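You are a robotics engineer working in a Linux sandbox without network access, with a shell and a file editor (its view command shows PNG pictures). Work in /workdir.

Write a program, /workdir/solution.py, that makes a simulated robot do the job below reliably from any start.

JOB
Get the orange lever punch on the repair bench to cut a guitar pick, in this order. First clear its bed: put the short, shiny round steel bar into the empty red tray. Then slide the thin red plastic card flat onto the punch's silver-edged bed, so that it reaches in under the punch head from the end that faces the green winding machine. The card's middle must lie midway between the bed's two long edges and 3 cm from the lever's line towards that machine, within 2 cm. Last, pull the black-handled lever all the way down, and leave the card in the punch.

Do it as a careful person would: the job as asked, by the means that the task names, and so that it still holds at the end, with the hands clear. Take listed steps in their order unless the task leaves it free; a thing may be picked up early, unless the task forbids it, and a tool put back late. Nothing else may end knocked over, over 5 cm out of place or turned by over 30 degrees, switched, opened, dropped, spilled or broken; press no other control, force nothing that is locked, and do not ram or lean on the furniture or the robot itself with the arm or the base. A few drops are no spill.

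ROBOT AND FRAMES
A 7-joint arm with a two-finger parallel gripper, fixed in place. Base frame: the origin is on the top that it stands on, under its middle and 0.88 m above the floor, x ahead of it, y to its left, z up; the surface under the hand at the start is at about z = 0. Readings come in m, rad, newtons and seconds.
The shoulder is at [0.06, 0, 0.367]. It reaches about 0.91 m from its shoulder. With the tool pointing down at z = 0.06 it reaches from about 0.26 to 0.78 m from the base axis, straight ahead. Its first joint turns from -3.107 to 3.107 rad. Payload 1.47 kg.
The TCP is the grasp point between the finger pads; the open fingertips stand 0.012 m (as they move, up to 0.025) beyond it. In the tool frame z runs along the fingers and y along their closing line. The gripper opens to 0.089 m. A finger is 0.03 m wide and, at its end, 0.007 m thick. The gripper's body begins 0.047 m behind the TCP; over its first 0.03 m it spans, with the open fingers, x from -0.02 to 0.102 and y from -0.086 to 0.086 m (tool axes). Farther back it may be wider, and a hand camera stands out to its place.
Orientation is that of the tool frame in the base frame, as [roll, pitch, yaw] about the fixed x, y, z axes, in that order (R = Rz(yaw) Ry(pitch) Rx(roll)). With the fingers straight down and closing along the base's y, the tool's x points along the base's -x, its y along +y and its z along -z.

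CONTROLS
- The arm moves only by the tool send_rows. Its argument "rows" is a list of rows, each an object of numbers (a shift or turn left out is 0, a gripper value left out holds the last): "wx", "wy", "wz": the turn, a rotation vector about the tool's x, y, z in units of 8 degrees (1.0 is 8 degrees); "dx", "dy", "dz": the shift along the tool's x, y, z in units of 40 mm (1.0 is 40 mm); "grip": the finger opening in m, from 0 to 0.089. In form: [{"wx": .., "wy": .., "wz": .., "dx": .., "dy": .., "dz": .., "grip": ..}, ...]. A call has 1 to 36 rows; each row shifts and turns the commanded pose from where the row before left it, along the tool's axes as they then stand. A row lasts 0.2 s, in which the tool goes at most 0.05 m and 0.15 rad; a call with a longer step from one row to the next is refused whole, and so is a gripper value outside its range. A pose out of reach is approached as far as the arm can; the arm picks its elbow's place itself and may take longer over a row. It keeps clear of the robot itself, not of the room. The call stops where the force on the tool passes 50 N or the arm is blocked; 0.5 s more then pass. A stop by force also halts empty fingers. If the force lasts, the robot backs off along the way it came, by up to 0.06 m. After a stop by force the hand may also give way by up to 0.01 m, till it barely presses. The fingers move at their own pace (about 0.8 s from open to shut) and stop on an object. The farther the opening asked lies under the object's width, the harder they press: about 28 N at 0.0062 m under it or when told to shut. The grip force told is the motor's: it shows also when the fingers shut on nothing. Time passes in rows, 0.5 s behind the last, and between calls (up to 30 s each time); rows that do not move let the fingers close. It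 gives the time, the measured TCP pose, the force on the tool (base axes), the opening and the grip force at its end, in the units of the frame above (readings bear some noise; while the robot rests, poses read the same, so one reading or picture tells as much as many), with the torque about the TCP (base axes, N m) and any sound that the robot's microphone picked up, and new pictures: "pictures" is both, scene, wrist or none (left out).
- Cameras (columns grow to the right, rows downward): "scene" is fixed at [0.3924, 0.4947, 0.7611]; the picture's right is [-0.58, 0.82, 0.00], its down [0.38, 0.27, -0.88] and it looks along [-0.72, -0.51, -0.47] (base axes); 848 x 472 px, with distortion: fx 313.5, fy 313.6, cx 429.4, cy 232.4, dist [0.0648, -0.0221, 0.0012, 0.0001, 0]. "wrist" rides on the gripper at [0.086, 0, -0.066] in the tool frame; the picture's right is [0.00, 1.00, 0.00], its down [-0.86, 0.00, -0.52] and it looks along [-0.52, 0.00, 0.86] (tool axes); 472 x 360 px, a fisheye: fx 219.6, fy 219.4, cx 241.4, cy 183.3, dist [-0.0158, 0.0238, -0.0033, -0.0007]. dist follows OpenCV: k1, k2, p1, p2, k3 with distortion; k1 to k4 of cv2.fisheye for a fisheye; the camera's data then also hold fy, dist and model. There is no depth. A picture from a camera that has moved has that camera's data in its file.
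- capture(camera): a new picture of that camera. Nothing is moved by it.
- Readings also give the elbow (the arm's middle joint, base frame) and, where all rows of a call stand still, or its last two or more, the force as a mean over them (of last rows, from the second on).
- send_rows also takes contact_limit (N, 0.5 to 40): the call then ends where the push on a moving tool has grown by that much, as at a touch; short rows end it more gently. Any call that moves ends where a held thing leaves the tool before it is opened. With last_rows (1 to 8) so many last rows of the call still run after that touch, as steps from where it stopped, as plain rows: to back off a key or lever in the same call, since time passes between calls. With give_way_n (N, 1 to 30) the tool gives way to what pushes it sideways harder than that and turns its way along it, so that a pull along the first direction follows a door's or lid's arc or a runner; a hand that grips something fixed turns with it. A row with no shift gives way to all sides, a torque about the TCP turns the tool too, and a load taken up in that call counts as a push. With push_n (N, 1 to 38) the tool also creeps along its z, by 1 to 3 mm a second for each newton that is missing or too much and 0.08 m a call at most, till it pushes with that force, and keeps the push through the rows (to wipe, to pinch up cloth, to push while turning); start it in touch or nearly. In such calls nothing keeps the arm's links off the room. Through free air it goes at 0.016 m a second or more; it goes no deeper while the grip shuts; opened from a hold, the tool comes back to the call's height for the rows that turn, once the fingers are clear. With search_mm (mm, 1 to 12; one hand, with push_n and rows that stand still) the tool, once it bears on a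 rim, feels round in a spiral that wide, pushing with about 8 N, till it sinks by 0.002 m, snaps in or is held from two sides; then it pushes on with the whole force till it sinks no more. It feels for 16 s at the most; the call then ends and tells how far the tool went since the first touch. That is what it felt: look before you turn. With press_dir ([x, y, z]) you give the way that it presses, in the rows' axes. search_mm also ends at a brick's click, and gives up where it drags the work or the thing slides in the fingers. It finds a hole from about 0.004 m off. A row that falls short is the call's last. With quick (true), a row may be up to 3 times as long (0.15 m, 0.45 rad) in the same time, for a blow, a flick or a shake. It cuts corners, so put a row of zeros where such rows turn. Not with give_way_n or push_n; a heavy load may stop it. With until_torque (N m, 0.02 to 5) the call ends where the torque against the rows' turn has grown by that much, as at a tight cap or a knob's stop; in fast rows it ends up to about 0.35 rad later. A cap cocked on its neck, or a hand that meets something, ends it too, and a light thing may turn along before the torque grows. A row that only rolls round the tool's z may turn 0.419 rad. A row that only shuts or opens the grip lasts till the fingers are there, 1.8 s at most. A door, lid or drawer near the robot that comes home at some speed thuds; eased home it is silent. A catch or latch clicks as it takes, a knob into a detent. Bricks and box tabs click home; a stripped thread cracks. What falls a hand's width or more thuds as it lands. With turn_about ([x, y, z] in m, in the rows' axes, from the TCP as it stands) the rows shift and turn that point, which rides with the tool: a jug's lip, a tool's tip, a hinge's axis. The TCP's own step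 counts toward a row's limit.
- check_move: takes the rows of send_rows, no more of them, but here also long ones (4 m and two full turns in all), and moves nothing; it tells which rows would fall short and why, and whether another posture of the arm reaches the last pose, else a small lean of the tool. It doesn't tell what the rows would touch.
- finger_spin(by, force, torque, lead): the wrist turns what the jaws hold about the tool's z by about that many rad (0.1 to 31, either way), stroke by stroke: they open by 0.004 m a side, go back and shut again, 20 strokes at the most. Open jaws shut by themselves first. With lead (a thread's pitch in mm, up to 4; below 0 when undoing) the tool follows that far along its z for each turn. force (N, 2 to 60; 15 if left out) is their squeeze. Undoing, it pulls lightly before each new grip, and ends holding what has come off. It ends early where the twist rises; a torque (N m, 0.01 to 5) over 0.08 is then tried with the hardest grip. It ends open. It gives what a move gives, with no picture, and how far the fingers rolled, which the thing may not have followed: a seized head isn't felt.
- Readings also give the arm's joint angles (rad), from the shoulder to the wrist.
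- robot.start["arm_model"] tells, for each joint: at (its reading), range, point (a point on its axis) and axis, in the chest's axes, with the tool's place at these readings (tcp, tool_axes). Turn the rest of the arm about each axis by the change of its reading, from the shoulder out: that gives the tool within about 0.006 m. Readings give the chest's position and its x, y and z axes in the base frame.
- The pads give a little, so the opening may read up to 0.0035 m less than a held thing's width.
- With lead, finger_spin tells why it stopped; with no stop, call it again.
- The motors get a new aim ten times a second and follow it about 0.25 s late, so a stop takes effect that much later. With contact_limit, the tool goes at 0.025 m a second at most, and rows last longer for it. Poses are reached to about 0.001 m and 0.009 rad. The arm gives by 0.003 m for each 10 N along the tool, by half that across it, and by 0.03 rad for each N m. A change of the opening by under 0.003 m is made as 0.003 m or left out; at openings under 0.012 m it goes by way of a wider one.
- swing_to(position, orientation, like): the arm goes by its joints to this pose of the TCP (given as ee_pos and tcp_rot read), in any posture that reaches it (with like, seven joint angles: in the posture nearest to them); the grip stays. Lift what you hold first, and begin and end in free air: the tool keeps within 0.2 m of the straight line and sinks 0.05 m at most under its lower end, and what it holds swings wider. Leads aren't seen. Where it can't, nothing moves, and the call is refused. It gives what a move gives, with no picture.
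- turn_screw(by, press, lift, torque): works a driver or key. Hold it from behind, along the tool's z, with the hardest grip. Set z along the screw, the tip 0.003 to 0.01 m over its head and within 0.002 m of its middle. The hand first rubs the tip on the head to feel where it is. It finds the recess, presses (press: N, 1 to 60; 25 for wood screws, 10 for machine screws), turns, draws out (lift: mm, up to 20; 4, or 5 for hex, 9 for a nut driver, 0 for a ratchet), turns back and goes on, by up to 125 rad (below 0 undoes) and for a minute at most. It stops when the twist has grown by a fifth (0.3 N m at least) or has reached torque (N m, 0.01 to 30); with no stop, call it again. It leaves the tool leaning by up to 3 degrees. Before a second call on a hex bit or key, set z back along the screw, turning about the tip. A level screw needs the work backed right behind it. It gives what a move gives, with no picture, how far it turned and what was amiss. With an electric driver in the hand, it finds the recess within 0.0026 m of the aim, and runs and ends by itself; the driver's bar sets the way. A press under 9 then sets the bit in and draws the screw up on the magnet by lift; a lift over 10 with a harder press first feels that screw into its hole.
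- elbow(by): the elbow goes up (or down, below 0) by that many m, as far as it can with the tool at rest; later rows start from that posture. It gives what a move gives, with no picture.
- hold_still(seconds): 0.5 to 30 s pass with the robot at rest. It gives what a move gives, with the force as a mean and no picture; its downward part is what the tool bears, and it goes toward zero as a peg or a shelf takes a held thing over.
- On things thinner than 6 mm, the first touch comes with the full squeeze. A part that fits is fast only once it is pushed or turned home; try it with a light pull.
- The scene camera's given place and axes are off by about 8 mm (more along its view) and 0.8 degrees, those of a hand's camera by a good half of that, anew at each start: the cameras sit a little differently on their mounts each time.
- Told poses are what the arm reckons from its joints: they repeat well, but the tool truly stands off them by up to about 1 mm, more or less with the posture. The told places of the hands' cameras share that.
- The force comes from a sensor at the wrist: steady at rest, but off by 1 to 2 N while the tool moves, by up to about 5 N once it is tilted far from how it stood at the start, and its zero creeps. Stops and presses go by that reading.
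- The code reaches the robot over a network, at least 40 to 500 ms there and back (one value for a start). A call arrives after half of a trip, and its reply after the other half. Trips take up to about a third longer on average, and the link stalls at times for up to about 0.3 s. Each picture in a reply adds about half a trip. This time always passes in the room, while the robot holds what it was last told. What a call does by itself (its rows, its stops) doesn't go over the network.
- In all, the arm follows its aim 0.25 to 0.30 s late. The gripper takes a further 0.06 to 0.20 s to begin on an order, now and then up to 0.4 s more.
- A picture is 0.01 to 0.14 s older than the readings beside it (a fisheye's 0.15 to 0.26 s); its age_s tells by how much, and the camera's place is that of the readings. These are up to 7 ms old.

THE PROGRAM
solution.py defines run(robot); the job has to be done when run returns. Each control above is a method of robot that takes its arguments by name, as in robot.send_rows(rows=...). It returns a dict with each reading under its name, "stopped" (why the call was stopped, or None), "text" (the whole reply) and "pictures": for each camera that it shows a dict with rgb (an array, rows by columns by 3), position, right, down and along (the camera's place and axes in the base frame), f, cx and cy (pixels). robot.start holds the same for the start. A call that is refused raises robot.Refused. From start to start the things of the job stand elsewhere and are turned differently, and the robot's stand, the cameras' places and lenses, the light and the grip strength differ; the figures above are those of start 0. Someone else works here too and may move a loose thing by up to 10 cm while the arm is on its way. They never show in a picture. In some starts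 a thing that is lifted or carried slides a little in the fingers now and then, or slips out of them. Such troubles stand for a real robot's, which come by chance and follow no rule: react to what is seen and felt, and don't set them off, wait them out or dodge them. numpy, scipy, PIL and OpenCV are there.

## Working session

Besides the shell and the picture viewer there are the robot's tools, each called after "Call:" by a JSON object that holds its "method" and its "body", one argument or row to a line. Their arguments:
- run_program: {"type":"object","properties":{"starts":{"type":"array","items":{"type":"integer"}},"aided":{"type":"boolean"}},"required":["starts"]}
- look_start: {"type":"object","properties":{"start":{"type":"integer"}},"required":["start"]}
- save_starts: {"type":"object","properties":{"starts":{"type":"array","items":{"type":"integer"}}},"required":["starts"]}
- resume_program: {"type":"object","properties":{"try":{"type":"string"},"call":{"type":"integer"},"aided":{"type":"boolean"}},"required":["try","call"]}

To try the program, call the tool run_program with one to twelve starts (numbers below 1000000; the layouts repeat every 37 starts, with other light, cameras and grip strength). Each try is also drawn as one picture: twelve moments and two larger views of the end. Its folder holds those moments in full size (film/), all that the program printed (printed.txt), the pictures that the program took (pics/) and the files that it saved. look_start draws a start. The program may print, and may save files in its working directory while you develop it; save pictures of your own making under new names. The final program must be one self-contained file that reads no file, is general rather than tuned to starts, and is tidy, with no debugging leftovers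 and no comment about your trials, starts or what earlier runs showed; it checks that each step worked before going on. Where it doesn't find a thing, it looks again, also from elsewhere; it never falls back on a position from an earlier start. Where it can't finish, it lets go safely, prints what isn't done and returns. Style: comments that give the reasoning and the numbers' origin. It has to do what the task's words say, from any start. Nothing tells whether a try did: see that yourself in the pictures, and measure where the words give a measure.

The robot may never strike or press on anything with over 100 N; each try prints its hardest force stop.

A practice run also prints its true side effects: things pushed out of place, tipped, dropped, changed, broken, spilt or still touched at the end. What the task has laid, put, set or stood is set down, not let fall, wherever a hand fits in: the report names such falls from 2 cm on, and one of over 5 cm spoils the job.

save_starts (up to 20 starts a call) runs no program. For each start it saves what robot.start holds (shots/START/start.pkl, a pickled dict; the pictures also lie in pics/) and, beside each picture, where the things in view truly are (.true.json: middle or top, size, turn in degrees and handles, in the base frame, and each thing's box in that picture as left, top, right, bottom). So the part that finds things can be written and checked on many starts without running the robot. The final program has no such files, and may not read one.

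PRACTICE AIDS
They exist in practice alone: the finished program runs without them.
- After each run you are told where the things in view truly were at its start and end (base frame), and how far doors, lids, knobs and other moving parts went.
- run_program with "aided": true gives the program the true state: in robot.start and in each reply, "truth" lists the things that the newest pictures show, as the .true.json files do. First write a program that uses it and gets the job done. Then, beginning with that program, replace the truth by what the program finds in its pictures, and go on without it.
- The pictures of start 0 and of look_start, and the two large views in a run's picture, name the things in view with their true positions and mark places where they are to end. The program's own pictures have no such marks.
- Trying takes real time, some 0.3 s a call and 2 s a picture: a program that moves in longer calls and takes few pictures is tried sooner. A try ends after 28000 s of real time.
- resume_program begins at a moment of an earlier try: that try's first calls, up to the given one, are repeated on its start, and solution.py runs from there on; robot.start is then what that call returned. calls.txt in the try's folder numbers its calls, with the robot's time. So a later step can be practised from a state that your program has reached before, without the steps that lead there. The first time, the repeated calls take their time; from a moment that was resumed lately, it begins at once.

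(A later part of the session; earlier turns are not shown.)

View /workdir/v/a.png

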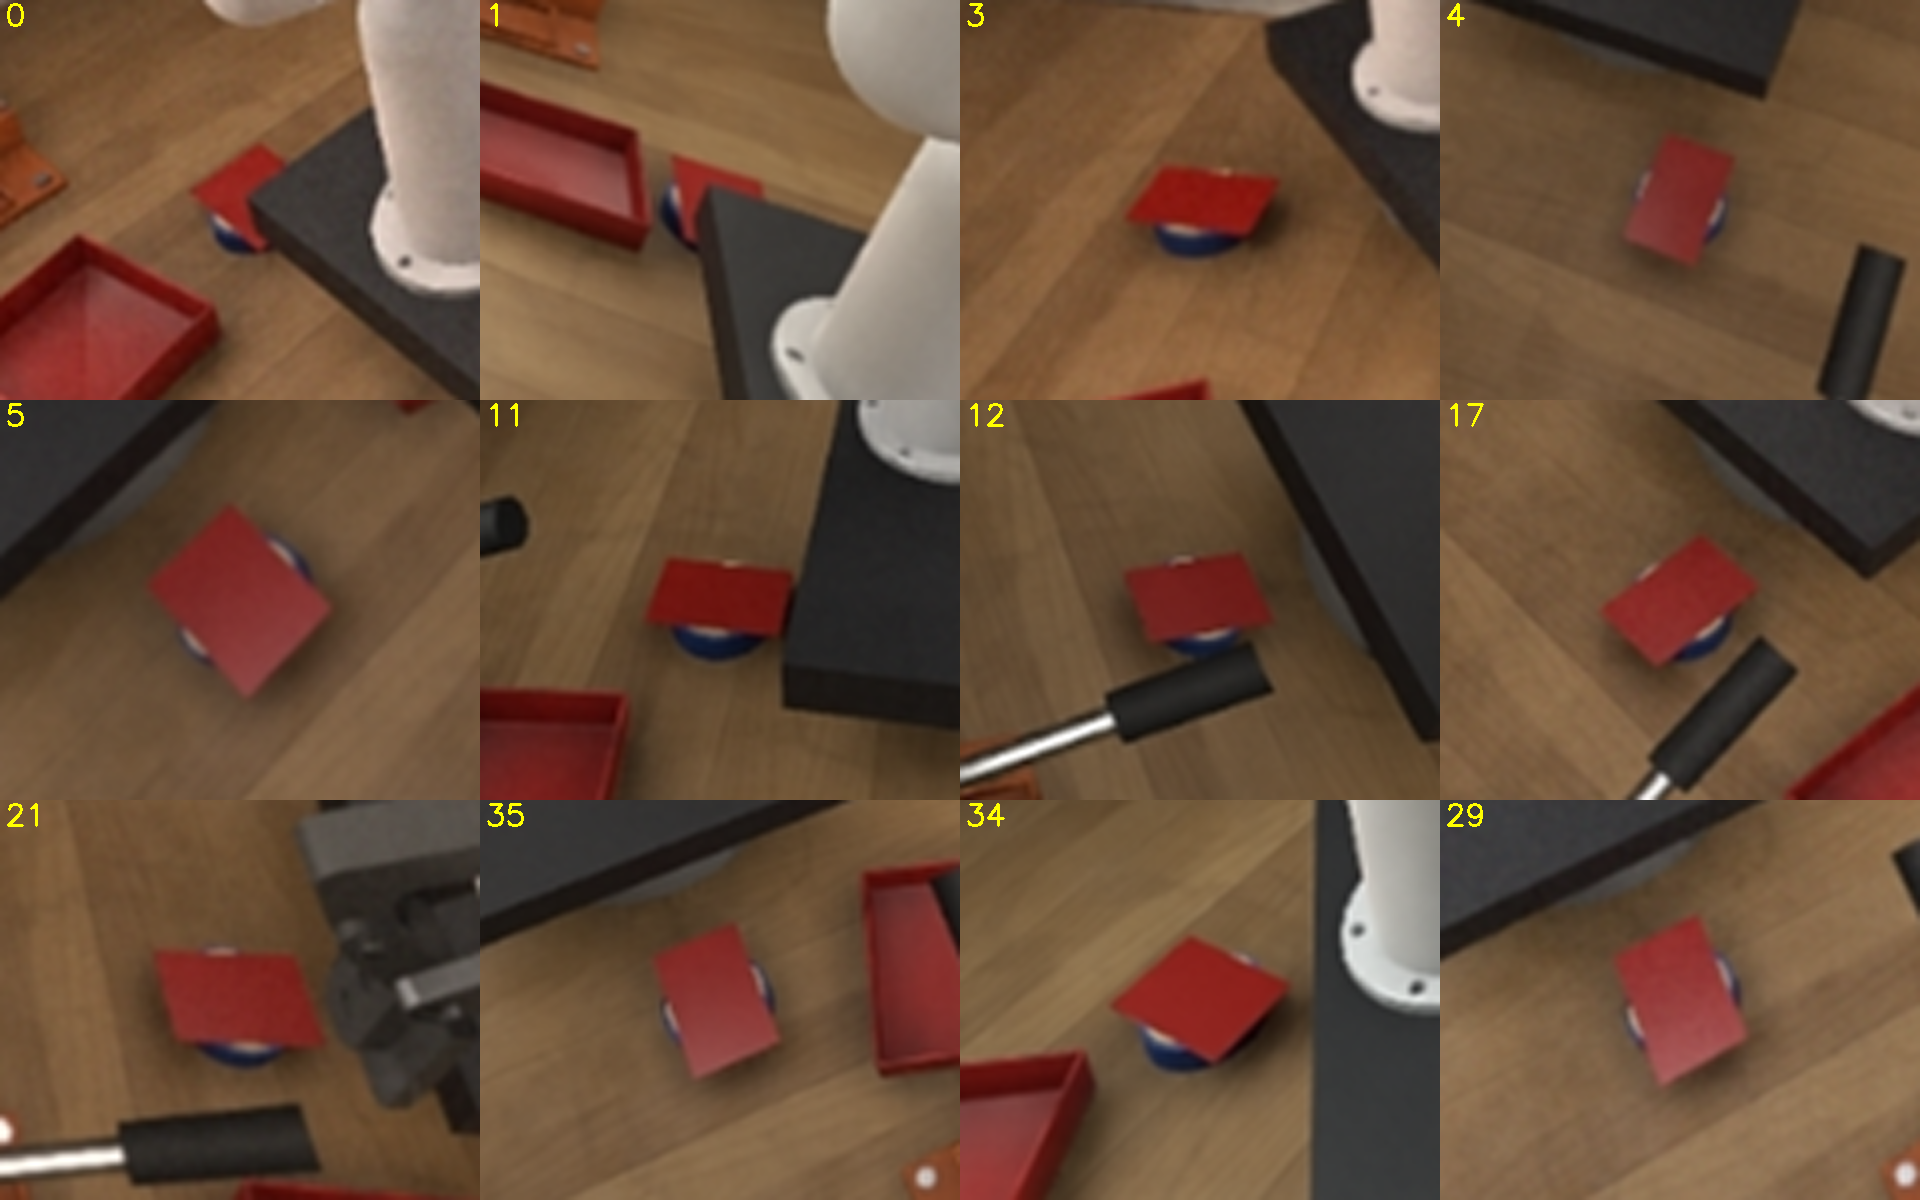

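View /workdir/v/b.png

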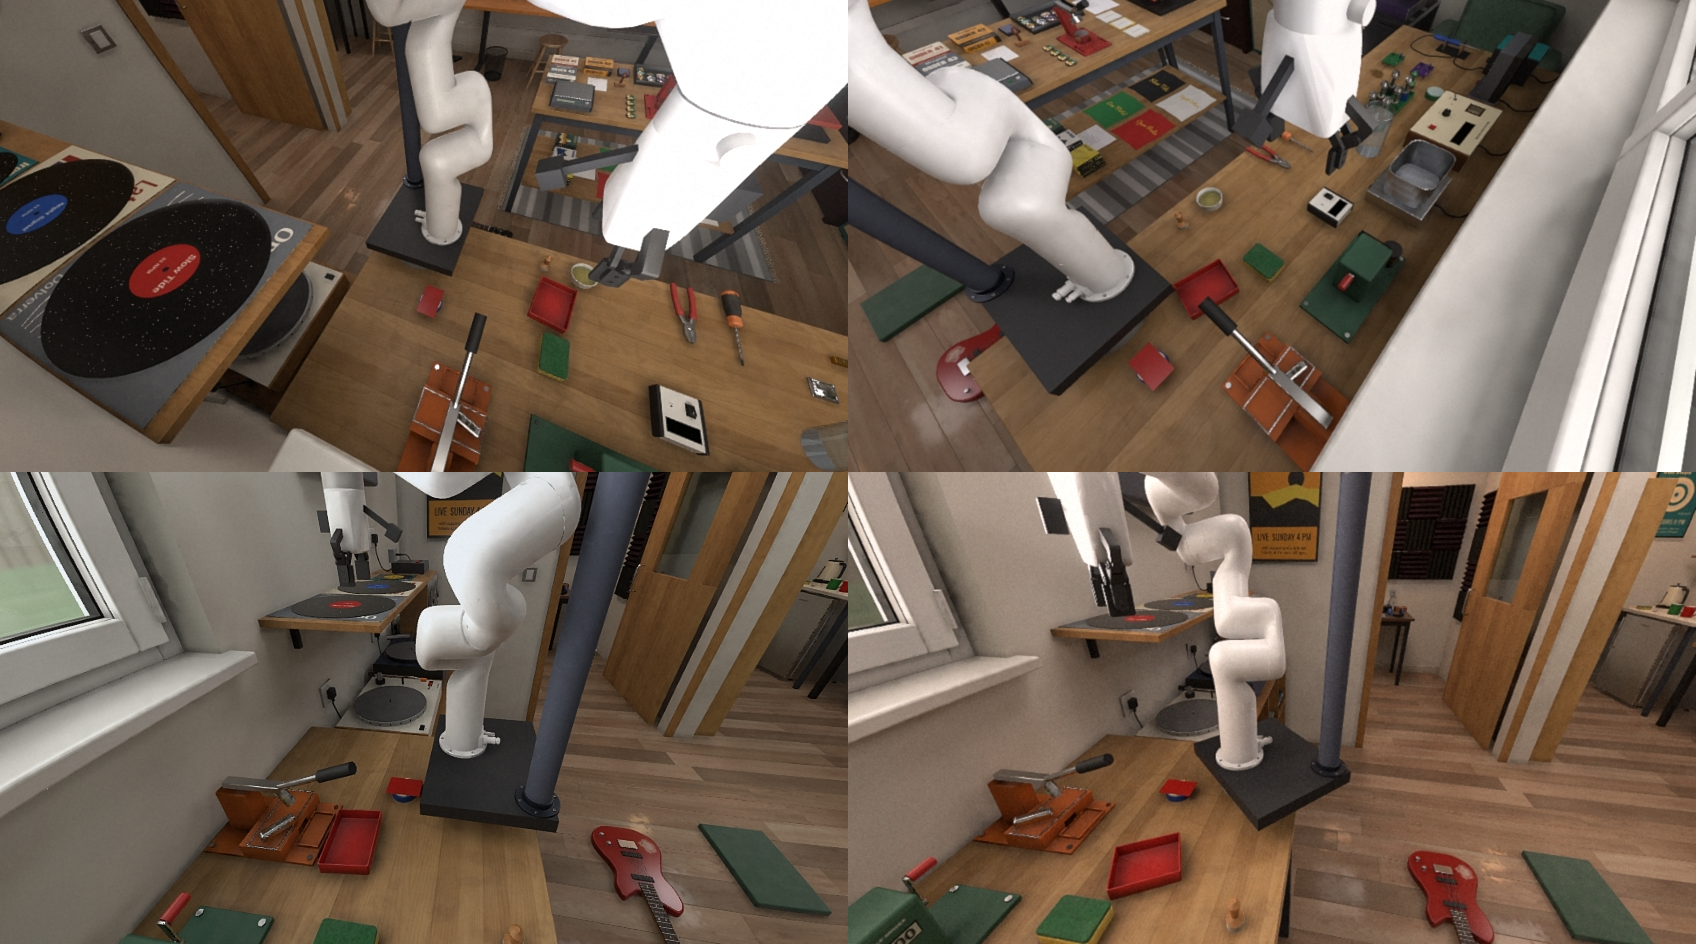

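```bash
cd /workdir; cat > lib0.py <<'E'
import numpy as np, cv2, pickle, json
from scipy.spatial.transform import Rotation as Rot
def rpy(r): return Rot.from_euler('xyz', r).as_matrix()
def unit(v): v=np.asarray(v,float); return v/np.linalg.norm(v)
def frame(z, y):
    z=unit(z); y=np.asarray(y,float); y=unit(y-z*(y@z)); return np.column_stack([np.cross(y,z),y,z])
def pose(r): return np.array(r['ee_pos']), rpy(r['tcp_rot'])
def rows_to(p0,R0,p1,R1,step=0.04,turn=0.12,grip=None):
    w=Rot.from_matrix(R0.T@R1).as_rotvec()
    n=max(1,int(np.ceil(max(np.linalg.norm(p1-p0)/step,np.linalg.norm(w)/turn))))
    rows=[];R=R0
    for i in range(n):
        d=R.T@(p1-p0)/n/0.04; ww=w/n/np.radians(8)
        r=dict(dx=d[0],dy=d[1],dz=d[2],wx=ww[0],wy=ww[1],wz=ww[2])
        r={k:float(v) for k,v in r.items()}
        if grip is not None: r['grip']=float(grip)
        rows.append(r); R=R@Rot.from_rotvec(w/n).as_matrix()
    return rows
class A:
    def __init__(s,robot): s.r=robot; s.last=robot.start
    def go(s,p,R,step=0.04,turn=0.12,grip=None,**k):
        rows=rows_to(*pose(s.last),np.array(p,float),R,step,turn,grip)
        for i in range(0,len(rows),36):
            s.last=s.r.send_rows(rows=rows[i:i+36],**k)
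            if s.last['stopped']: print('STOP',s.last['stopped']); break
        q,Q=pose(s.last)
        print('go err',np.round(q-p,4),round(Rot.from_matrix(Q.T@R).magnitude(),4),s.last['joint angles'],s.last['ft_force'],s.last['finger_gap'])
        return s.last
def project(cam,P):
    P=np.atleast_2d(P)-np.array(cam['position'])
    c=np.stack([P@np.array(cam[k]) for k in('right','down','along')],-1)
    d=cam['dist']
    if cam['model']=='fisheye':
        r=np.hypot(c[...,0],c[...,1])+1e-12; t=np.arctan2(r,c[...,2])
        td=t*(1+d[0]*t**2+d[1]*t**4+d[2]*t**6+d[3]*t**8)
        x,y=c[...,0]/r*td,c[...,1]/r*td
    else:
        a,b=c[...,0]/c[...,2],c[...,1]/c[...,2]; r2=a*a+b*b
        k=1+d[0]*r2+d[1]*r2**2+d[4]*r2**3
        x=a*k+2*d[2]*a*b+d[3]*(r2+2*a*a); y=b*k+d[2]*(r2+2*b*b)+2*d[3]*a*b
    return np.stack([cam['f']*x+cam['cx'],cam['fy']*y+cam['cy']],-1)
def rays(cam,uv):
    uv=np.atleast_2d(np.asarray(uv,float)); d=cam['dist']
    x=(uv[:,0]-cam['cx'])/cam['f']; y=(uv[:,1]-cam['cy'])/cam['fy']
    if cam['model']=='fisheye':
        td=np.hypot(x,y)+1e-12; t=td.copy()
        for _ in range(10): t=td/(1+d[0]*t**2+d[1]*t**4+d[2]*t**6+d[3]*t**8)
        c=np.stack([x/td*np.sin(t),y/td*np.sin(t),np.cos(t)],-1)
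    else:
        q=cv2.undistortPoints(np.stack([x,y],-1)[:,None],np.eye(3),np.array(d,float))[:,0]
        c=np.c_[q,np.ones(len(q))]; c/=np.linalg.norm(c,axis=1)[:,None]
    return c@np.array([cam['right'],cam['down'],cam['along']])
def onplane(cam,uv,z):
    r=rays(cam,uv); o=np.array(cam['position']); return o+r*((z-o[2])/r[:,2])[:,None]
def loadpic(path):
    c=json.load(open(path[:-4]+'.json')); c['rgb']=cv2.imread(path)[:,:,::-1].copy(); return c
def ortho(cam,z,x0,x1,y0,y1,res):
    X,Y=np.meshgrid(np.arange(x0,x1,res),np.arange(y1,y0,-res))
    uv=project(cam,np.stack([X,Y,np.full_like(X,z)],-1).reshape(-1,3)).reshape(*X.shape,2).astype(np.float32)
    return cv2.remap(cam['rgb'],uv[...,0],uv[...,1],cv2.INTER_CUBIC)
E
cat lib0.py > solution.py; cat >> solution.py <<'E'
def look(target,d,dist,right):
    # camera at target - d*dist looking along d
    d=unit(d); y=unit(np.array(right,float)-d*(d@np.array(right,float))); dn=np.cross(d,y)
    C=np.column_stack([y,dn,d])
    Ct=np.column_stack([[0,1,0],[-0.857,0,-0.5154],[-0.5154,0,0.857]])
    R=C@Ct.T; u,_,vt=np.linalg.svd(R); R=u@vt
    return np.array(target)-d*dist-R@np.array([0.086,0,-0.066]),R
def run(robot):
    a=A(robot)
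    print(robot.start.get('truth'))
    D=frame([0,0,-1],[0,1,0])
    a.go([0.28,-0.36,0.40],D,pictures='both')
    print(a.last['text'])
    a.go([0.28,-0.36,0.30],D,pictures='wrist')
    a.go([0.33,-0.42,0.27],D,pictures='wrist',grip=0.02)
    Dm=frame([0,0,-1],[1,0,0])  # camera on +y side
    a.go([0.33,-0.38,0.30],Dm,pictures='wrist')
    a.go([0.34,-0.38,0.16],Dm,pictures='both')
    a.go([0.34,-0.38,0.30],Dm)
    a.go([0.12,-0.38,0.30],Dm,pictures='wrist')
    a.go([0.12,-0.36,0.16],Dm,pictures='wrist')
    a.go([0.10,-0.28,0.13],Dm,pictures='both')
    a.go([0.10,-0.30,0.13],D,pictures='both')
    a.go([0.10,-0.42,0.10],D,pictures='both')
    a.go([0.10,-0.42,0.10],frame([0.5,0,-0.86],[0,1,0]),pictures='both')
    a.go([0.10,-0.30,0.10],frame([0.5,0,-0.86],[0,1,0]),pictures='both')
    a.go([0.12,-0.30,0.30],D)
E
```

```text
(no output)
```

Call:
{"method": "run_program", "body": {
  "starts": [4],
  "aided": true
}}

```text
start 4: the program ran to its end; ended at 32 s after 14 calls; force stops 0; side effects: none; picture: runs/004_start4/film.png
truly, at the start (base frame, m): steel tone bar middle [0.273, -0.436, 0.05], turned -14.0 degrees; reject tray middle [0.424, -0.078, 0.015], turned 82.0 degrees; celluloid blank middle [0.1, -0.2, 0.022], turned -90.0 degrees; pick punch bed top [0.266, -0.44, 0.04], turned 180.0 degrees; pick punch lever middle [0.24, -0.385, 0.155], turned to -0.0 degrees (shut 0.0, open 27.0); pickup winder crank middle [0.478, -0.43, 0.122], turned to 0.0 degrees (shut 0.0, open 360.0)
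truly, at the end (base frame, m): steel tone bar middle [0.273, -0.436, 0.05], turned -14.0 degrees; reject tray middle [0.424, -0.078, 0.015], turned 82.0 degrees; celluloid blank middle [0.1, -0.2, 0.022], turned -90.0 degrees; pick punch bed top [0.266, -0.44, 0.04], turned 180.0 degrees; pick punch lever middle [0.24, -0.385, 0.155], turned to -0.0 degrees (shut 0.0, open 27.0); guitar polish tin middle [0.1, -0.2, 0.011], turned -90.0 degrees; empty record sleeve middle [-0.24, -0.44, 0.392], turned -90.0 degrees; vinyl record middle [-0.24, -0.44, 0.394], turned -90.0 degrees; pickup winder crank middle [0.478, -0.43, 0.122], turned to 0.0 degrees (shut 0.0, open 360.0); sponge middle [0.44, -0.22, 0.016]
truly, parts that move: pick punch lever turns from 0 (shut) to 27 (open) degrees: -0 at the start, -0 to -0 on the way, -0 at the end; pickup winder crank turns from 0 (shut) to 360 (open) degrees: 0 at the start, 0 to 0 on the way, 0 at the end; pickup bobbin turns from 0 (shut) to 360 (open) degrees: -0 at the start, -0 to -0 on the way, -0 at the end; pickup winder zero button slides from 0 (shut) to 3 (open) mm: -0 at the start, -0 to -0 on the way, -0 at the end; guitar tuner power switch turns from 0 (shut) to 24 (open) degrees: -0 at the start, -0 to -0 on the way, -0 at the end; turntable start button slides from 0 (shut) to 3 (open) mm: -0 at the start, -0 to -0 on the way, -0 at the end
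 [0.266, -0.44, 0.04], 'size': [0.092, 0.061], 'yaw': 180.0}, {'name': 'pick punch lever', 'centre': [0.24, -0.385, 0.155], 'handles': [[0.24, -0.295, 0.19]], 'moves': 'turns', 'axis': [-1.0, 0.0, 0.0], 'pivot': [0.24, -0.53, 0.13], 'now': -0.0, 'shut_open': [0.0, 27.0]}, {'name': 'pickup winder crank', 'centre': [0.478, -0.43, 0.122], 'handles': [[0.464, -0.43, 0.14]], 'moves': 'turns', 'axis': [1.0, 0.0, 0.0], 'pivot': [0.5, -0.43, 0.09], 'now': 0.0, 'shut_open': [0.0, 360.0]}]
go err [-0.0004  0.     -0.0004] 0.0026 [-0.777, -0.199, -0.223, 2.039, -0.045, 1.299, 2.157] [0.1, -0.2, 0.2] 0.0888
clock: 1.9
ee_pos: [0.2796, -0.36, 0.3996]
tcp_rot: [3.139, 0.0, -3.142]
ft_force: [0.1, -0.2, 0.2]
ft_torque: [0.03, 0.02, 0.0]
finger_gap: 0.0888
grasp_force: 0.1
joint angles: [-0.777, -0.199, -0.223, 2.039, -0.045, 1.299, 2.157]
elbow: [0.046, -0.003, 0.6639]
joints allow a turn about the tool's z of: [0.873, -6.109]
chest position: [-0.0001, -0.0, 0.367]
chest axes: [[1.0, 0.0, 0.0], [0.0, 1.0, 0.0], [0.0, 0.0, 1.0]]
go err [ 0.0001 -0.0003  0.0003] 0.0026 [-0.777, -0.131, -0.237, 2.26, -0.04, 1.007, 2.152] [0.2, 0.0, 0.3] 0.0888
go err [ 0.0004  0.     -0.0003] 0.0034 [-0.768, 0.164, -0.239, 2.018, 0.044, 0.969, 2.114] [0.2, 0.0, -0.3] 0.02
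go err [-0.0005  0.0001  0.0011] 0.0115 [0.408, 0.976, -1.765, 2.032, 0.962, 1.457, 3.058] [0.1, -0.2, 0.1] 0.02
go err [ 0.0003  0.0009 -0.0001] 0.0113 [0.318, 1.093, -1.447, 2.122, 1.204, 1.239, 3.009] [0.2, -0.2, 0.1] 0.0205
go err [-0.0014  0.0008  0.0004] 0.0042 [0.391, 1.025, -1.768, 2.004, 0.998, 1.501, 3.063] [-0.1, -0.4, -0.1] 0.02
go err [ 0.001  -0.0003 -0.0015] 0.0048 [0.272, 0.916, -1.96, 2.318, 0.848, 1.377, 2.604] [0.2, 0.1, 0.0] 0.02
go err [ 0.0006  0.0004 -0.0004] 0.0069 [0.199, 0.937, -1.59, 2.522, 1.157, 1.082, 2.494] [0.1, -0.1, 0.2] 0.02
go err [ 0.0002 -0.0001 -0.0003] 0.0057 [0.436, 0.941, -1.63, 2.8, 1.278, 0.997, 2.416] [0.3, -0.1, 0.2] 0.02
go err [-0.0006 -0.0006  0.0005] 0.0044 [0.349, 0.688, -1.604, 2.747, 1.105, 0.791, 0.922] [0.0, -0.1, -0.1] 0.02
go err [0.     0.0007 0.001 ] 0.0044 [-0.255, 0.805, -1.178, 2.33, 1.131, 0.829, 0.892] [0.0, 0.0, 0.0] 0.02
go err [ 0.      0.0003 -0.0008] 0.0077 [-0.717, 0.668, -1.002, 2.283, 1.326, 1.134, 0.478] [-0.3, 0.2, -0.2] 0.02
go err [ 0.0001 -0.001   0.0001] 0.005 [-0.433, 0.401, -1.22, 2.679, 1.293, 0.948, 0.368] [0.3, 0.3, -0.1] 0.02
go err [-0.0015 -0.0005  0.0001] 0.0064 [0.595, 1.014, -2.204, 2.559, 0.773, 1.407, 1.063] [0.2, -0.5, -0.1] 0.0205
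```

```bash
cd /workdir; ls runs/004_start4 runs/004_start4/pics runs/004_start4/film; cat runs/004_start4/calls.txt; cat > sheet.py <<'E'
import sys,cv2,glob,numpy as np
# sheet.py out scale cols files...
out,sc,cols=sys.argv[1],float(sys.argv[2]),int(sys.argv[3])
T=[]
for f in sys.argv[4:]:
    im=cv2.imread(f); im=cv2.resize(im,None,fx=sc,fy=sc,interpolation=cv2.INTER_CUBIC if sc>1 else cv2.INTER_AREA)
    cv2.putText(im,'/'.join(f.split('/')[-3::2])[:-4],(4,16),0,0.5,(0,255,255),1); T.append(im)
h=max(t.shape[0] for t in T); w=max(t.shape[1] for t in T)
T=[cv2.copyMakeBorder(t,0,h-t.shape[0],0,w-t.shape[1],0) for t in T]
while len(T)%cols: T.append(T[0]*0)
cv2.imwrite(out,np.vstack([np.hstack(T[k:k+cols]) for k in range(0,len(T),cols)]))
E
python3 sheet.py v/a.png 1 4 runs/004_start4/pics/*wrist.png
```

```text
runs/004_start4:
calls.txt
film
film.png
pics
printed.txt
solution.py

runs/004_start4/film:
00_0s.png
01_2s.png
02_9s.png
03_11s.png
04_17s.png
05_19s.png
06_19s.png
07_23s.png
08_25s.png
09_28s.png
10_30s.png
11_32s.png

runs/004_start4/pics:
000_scene.json
000_scene.png
000_wrist.json
000_wrist.png
001_scene.json
001_scene.png
001_wrist.json
001_wrist.png
002_wrist.json
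002_wrist.png
003_wrist.json
003_wrist.png
004_wrist.json
004_wrist.png
006_scene.json
006_scene.png
006_wrist.json
006_wrist.png
008_wrist.json
008_wrist.png
009_wrist.json
009_wrist.png
011_scene.json
011_scene.png
011_wrist.json
011_wrist.png
012_scene.json
012_scene.png
012_wrist.json
012_wrist.png
013_scene.json
013_scene.png
013_wrist.json
013_wrist.png
014_scene.json
014_scene.png
014_wrist.json
014_wrist.png
015_scene.json
015_scene.png
015_wrist.json
015_wrist.png
1 1.9 s send_rows
2 3.5 s send_rows
3 5.2 s send_rows
4 9.1 s send_rows
5 10.8 s send_rows
6 12.8 s send_rows
7 15.5 s send_rows
8 17.4 s send_rows
9 18.9 s send_rows
10 22.8 s send_rows
11 25.5 s send_rows
12 27.6 s send_rows
13 30.0 s send_rows
14 32.3 s send_rows
```

View /workdir/v/a.png

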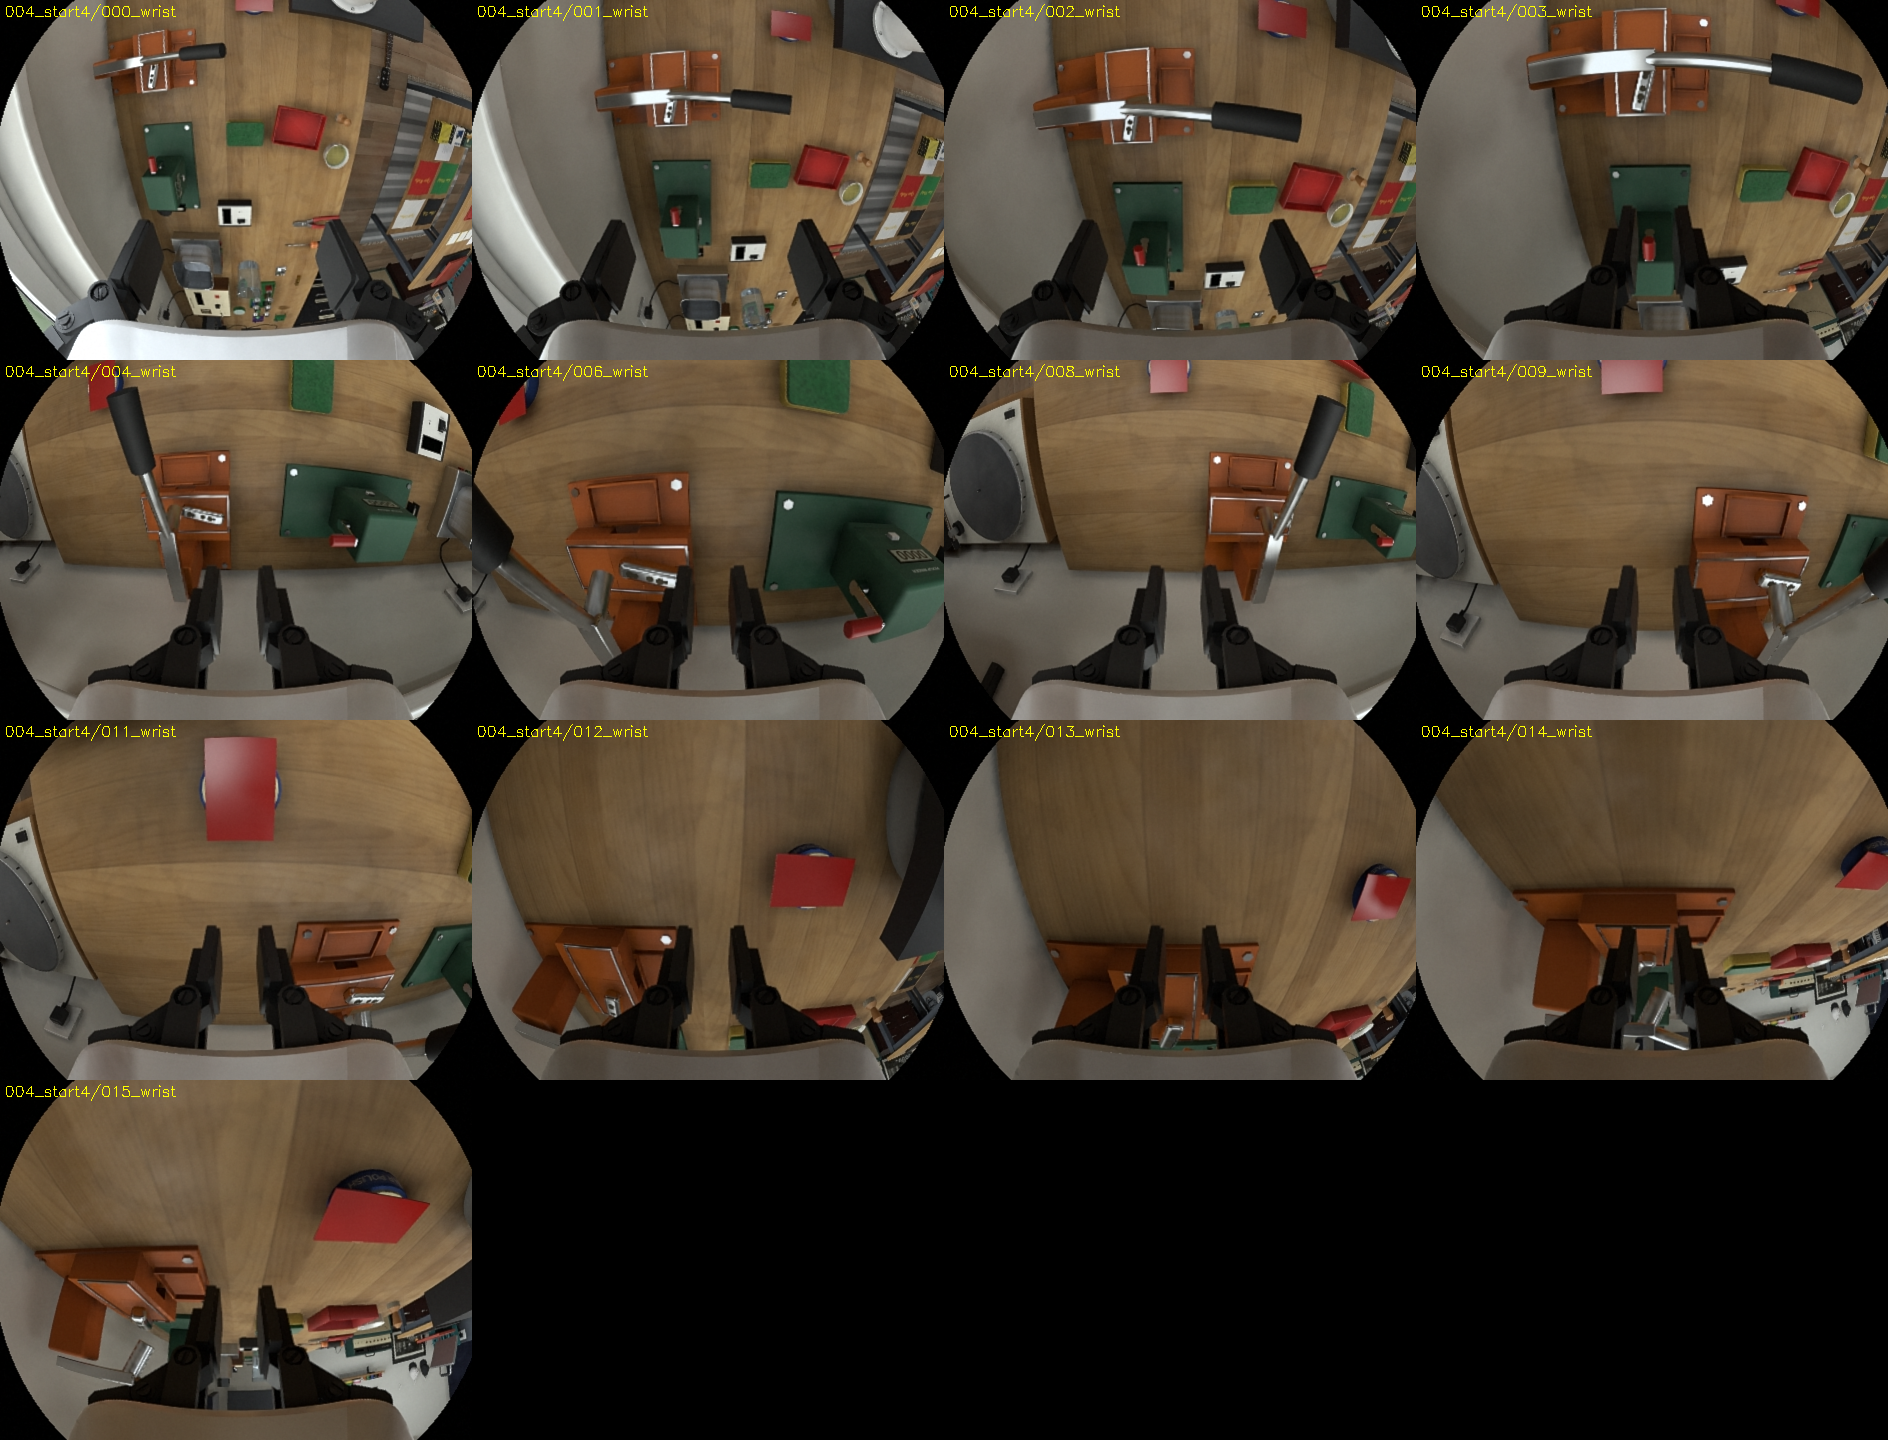

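View /workdir/runs/004_start4/film.png

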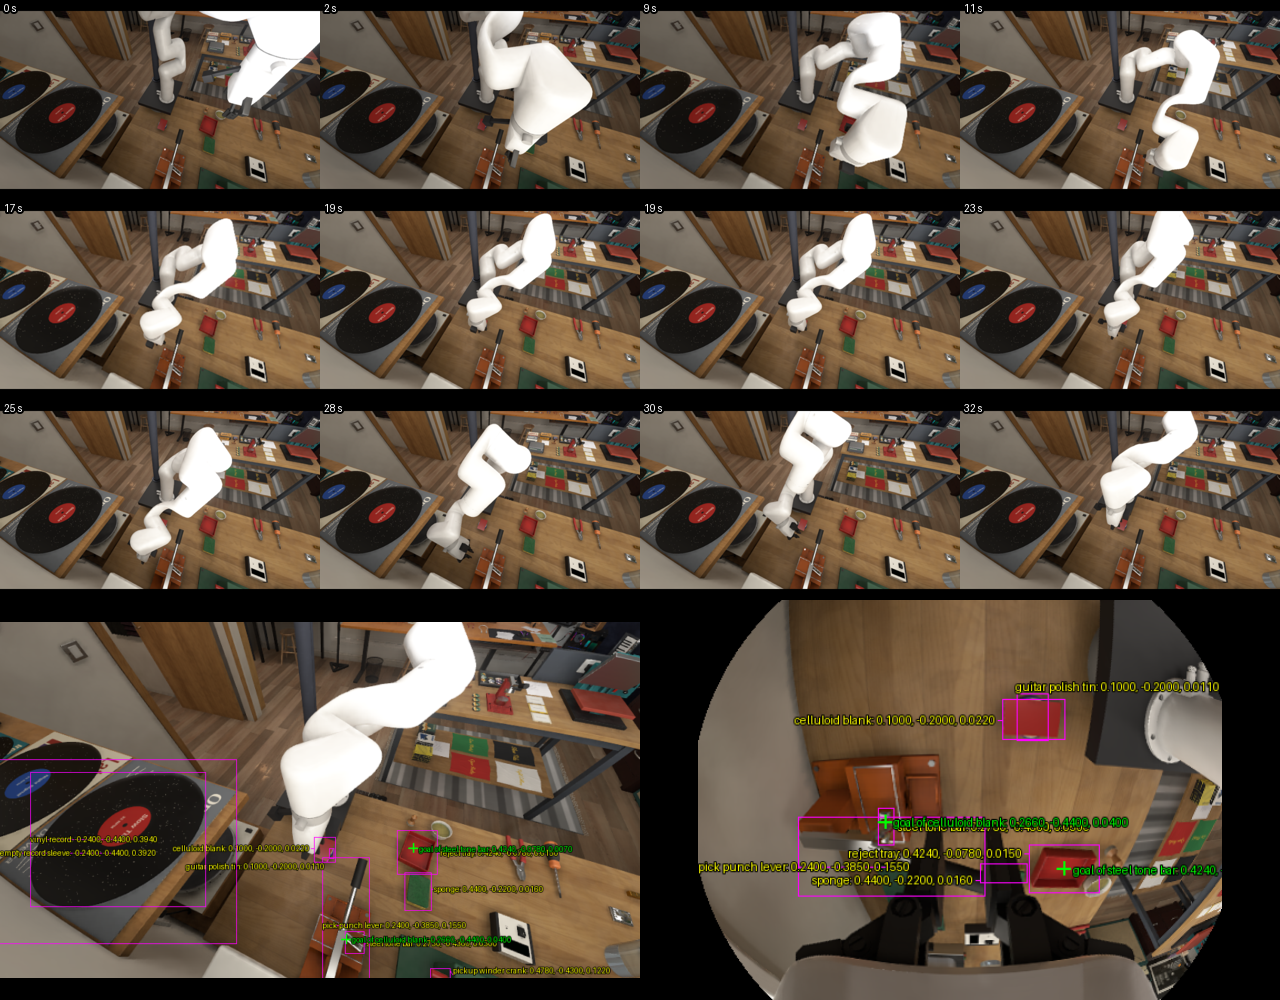

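```bash
cd /workdir; cat > m1.py <<'E'
from lib0 import *
def grid(im,x0,x1,y0,y1,res,st=0.02):
    im=im[:,:,::-1].copy()
    for x in np.arange(np.ceil(x0/st)*st,x1,st):
        c=int(round((x-x0)/res)); cv2.line(im,(c,0),(c,8),(0,255,255),1); cv2.putText(im,f'{x*100:.0f}',(c-8,20),0,0.4,(0,255,255))
        for y in np.arange(np.ceil(y0/st)*st,y1,st): cv2.circle(im,(c,int(round((y1-y)/res))),1,(0,255,255),-1)
    for y in np.arange(np.ceil(y0/st)*st,y1,st):
        r=int(round((y1-y)/res)); cv2.putText(im,f'{y*100:.0f}',(2,r+4),0,0.4,(0,255,255))
    return im
if __name__=='__main__':
    d='runs/004_start4/pics/'
    b=(0.13,0.35,-0.62,-0.32,0.0005)
    T=[grid(ortho(loadpic(d+f'{n}_wrist.png'),z,*b),*b) for n,z in(('003',0.042),('006',0.042),('009',0.042),('002',0.042),('003',0.008),('006',0.008),('009',0.008),('012',0.008))]
    cv2.imwrite('v/a.png',np.vstack([np.hstack(T[:4]),np.hstack(T[4:])]))
E
python3 m1.py; python3 sheet.py v/b.png 2 2 runs/004_start4/pics/{006,014,015,009}_wrist.png; grep -o "{'name': 'guitar polish tin[^}]*}" -r runs/004_start4/printed.txt | head -1
```

```text
(no output)
```

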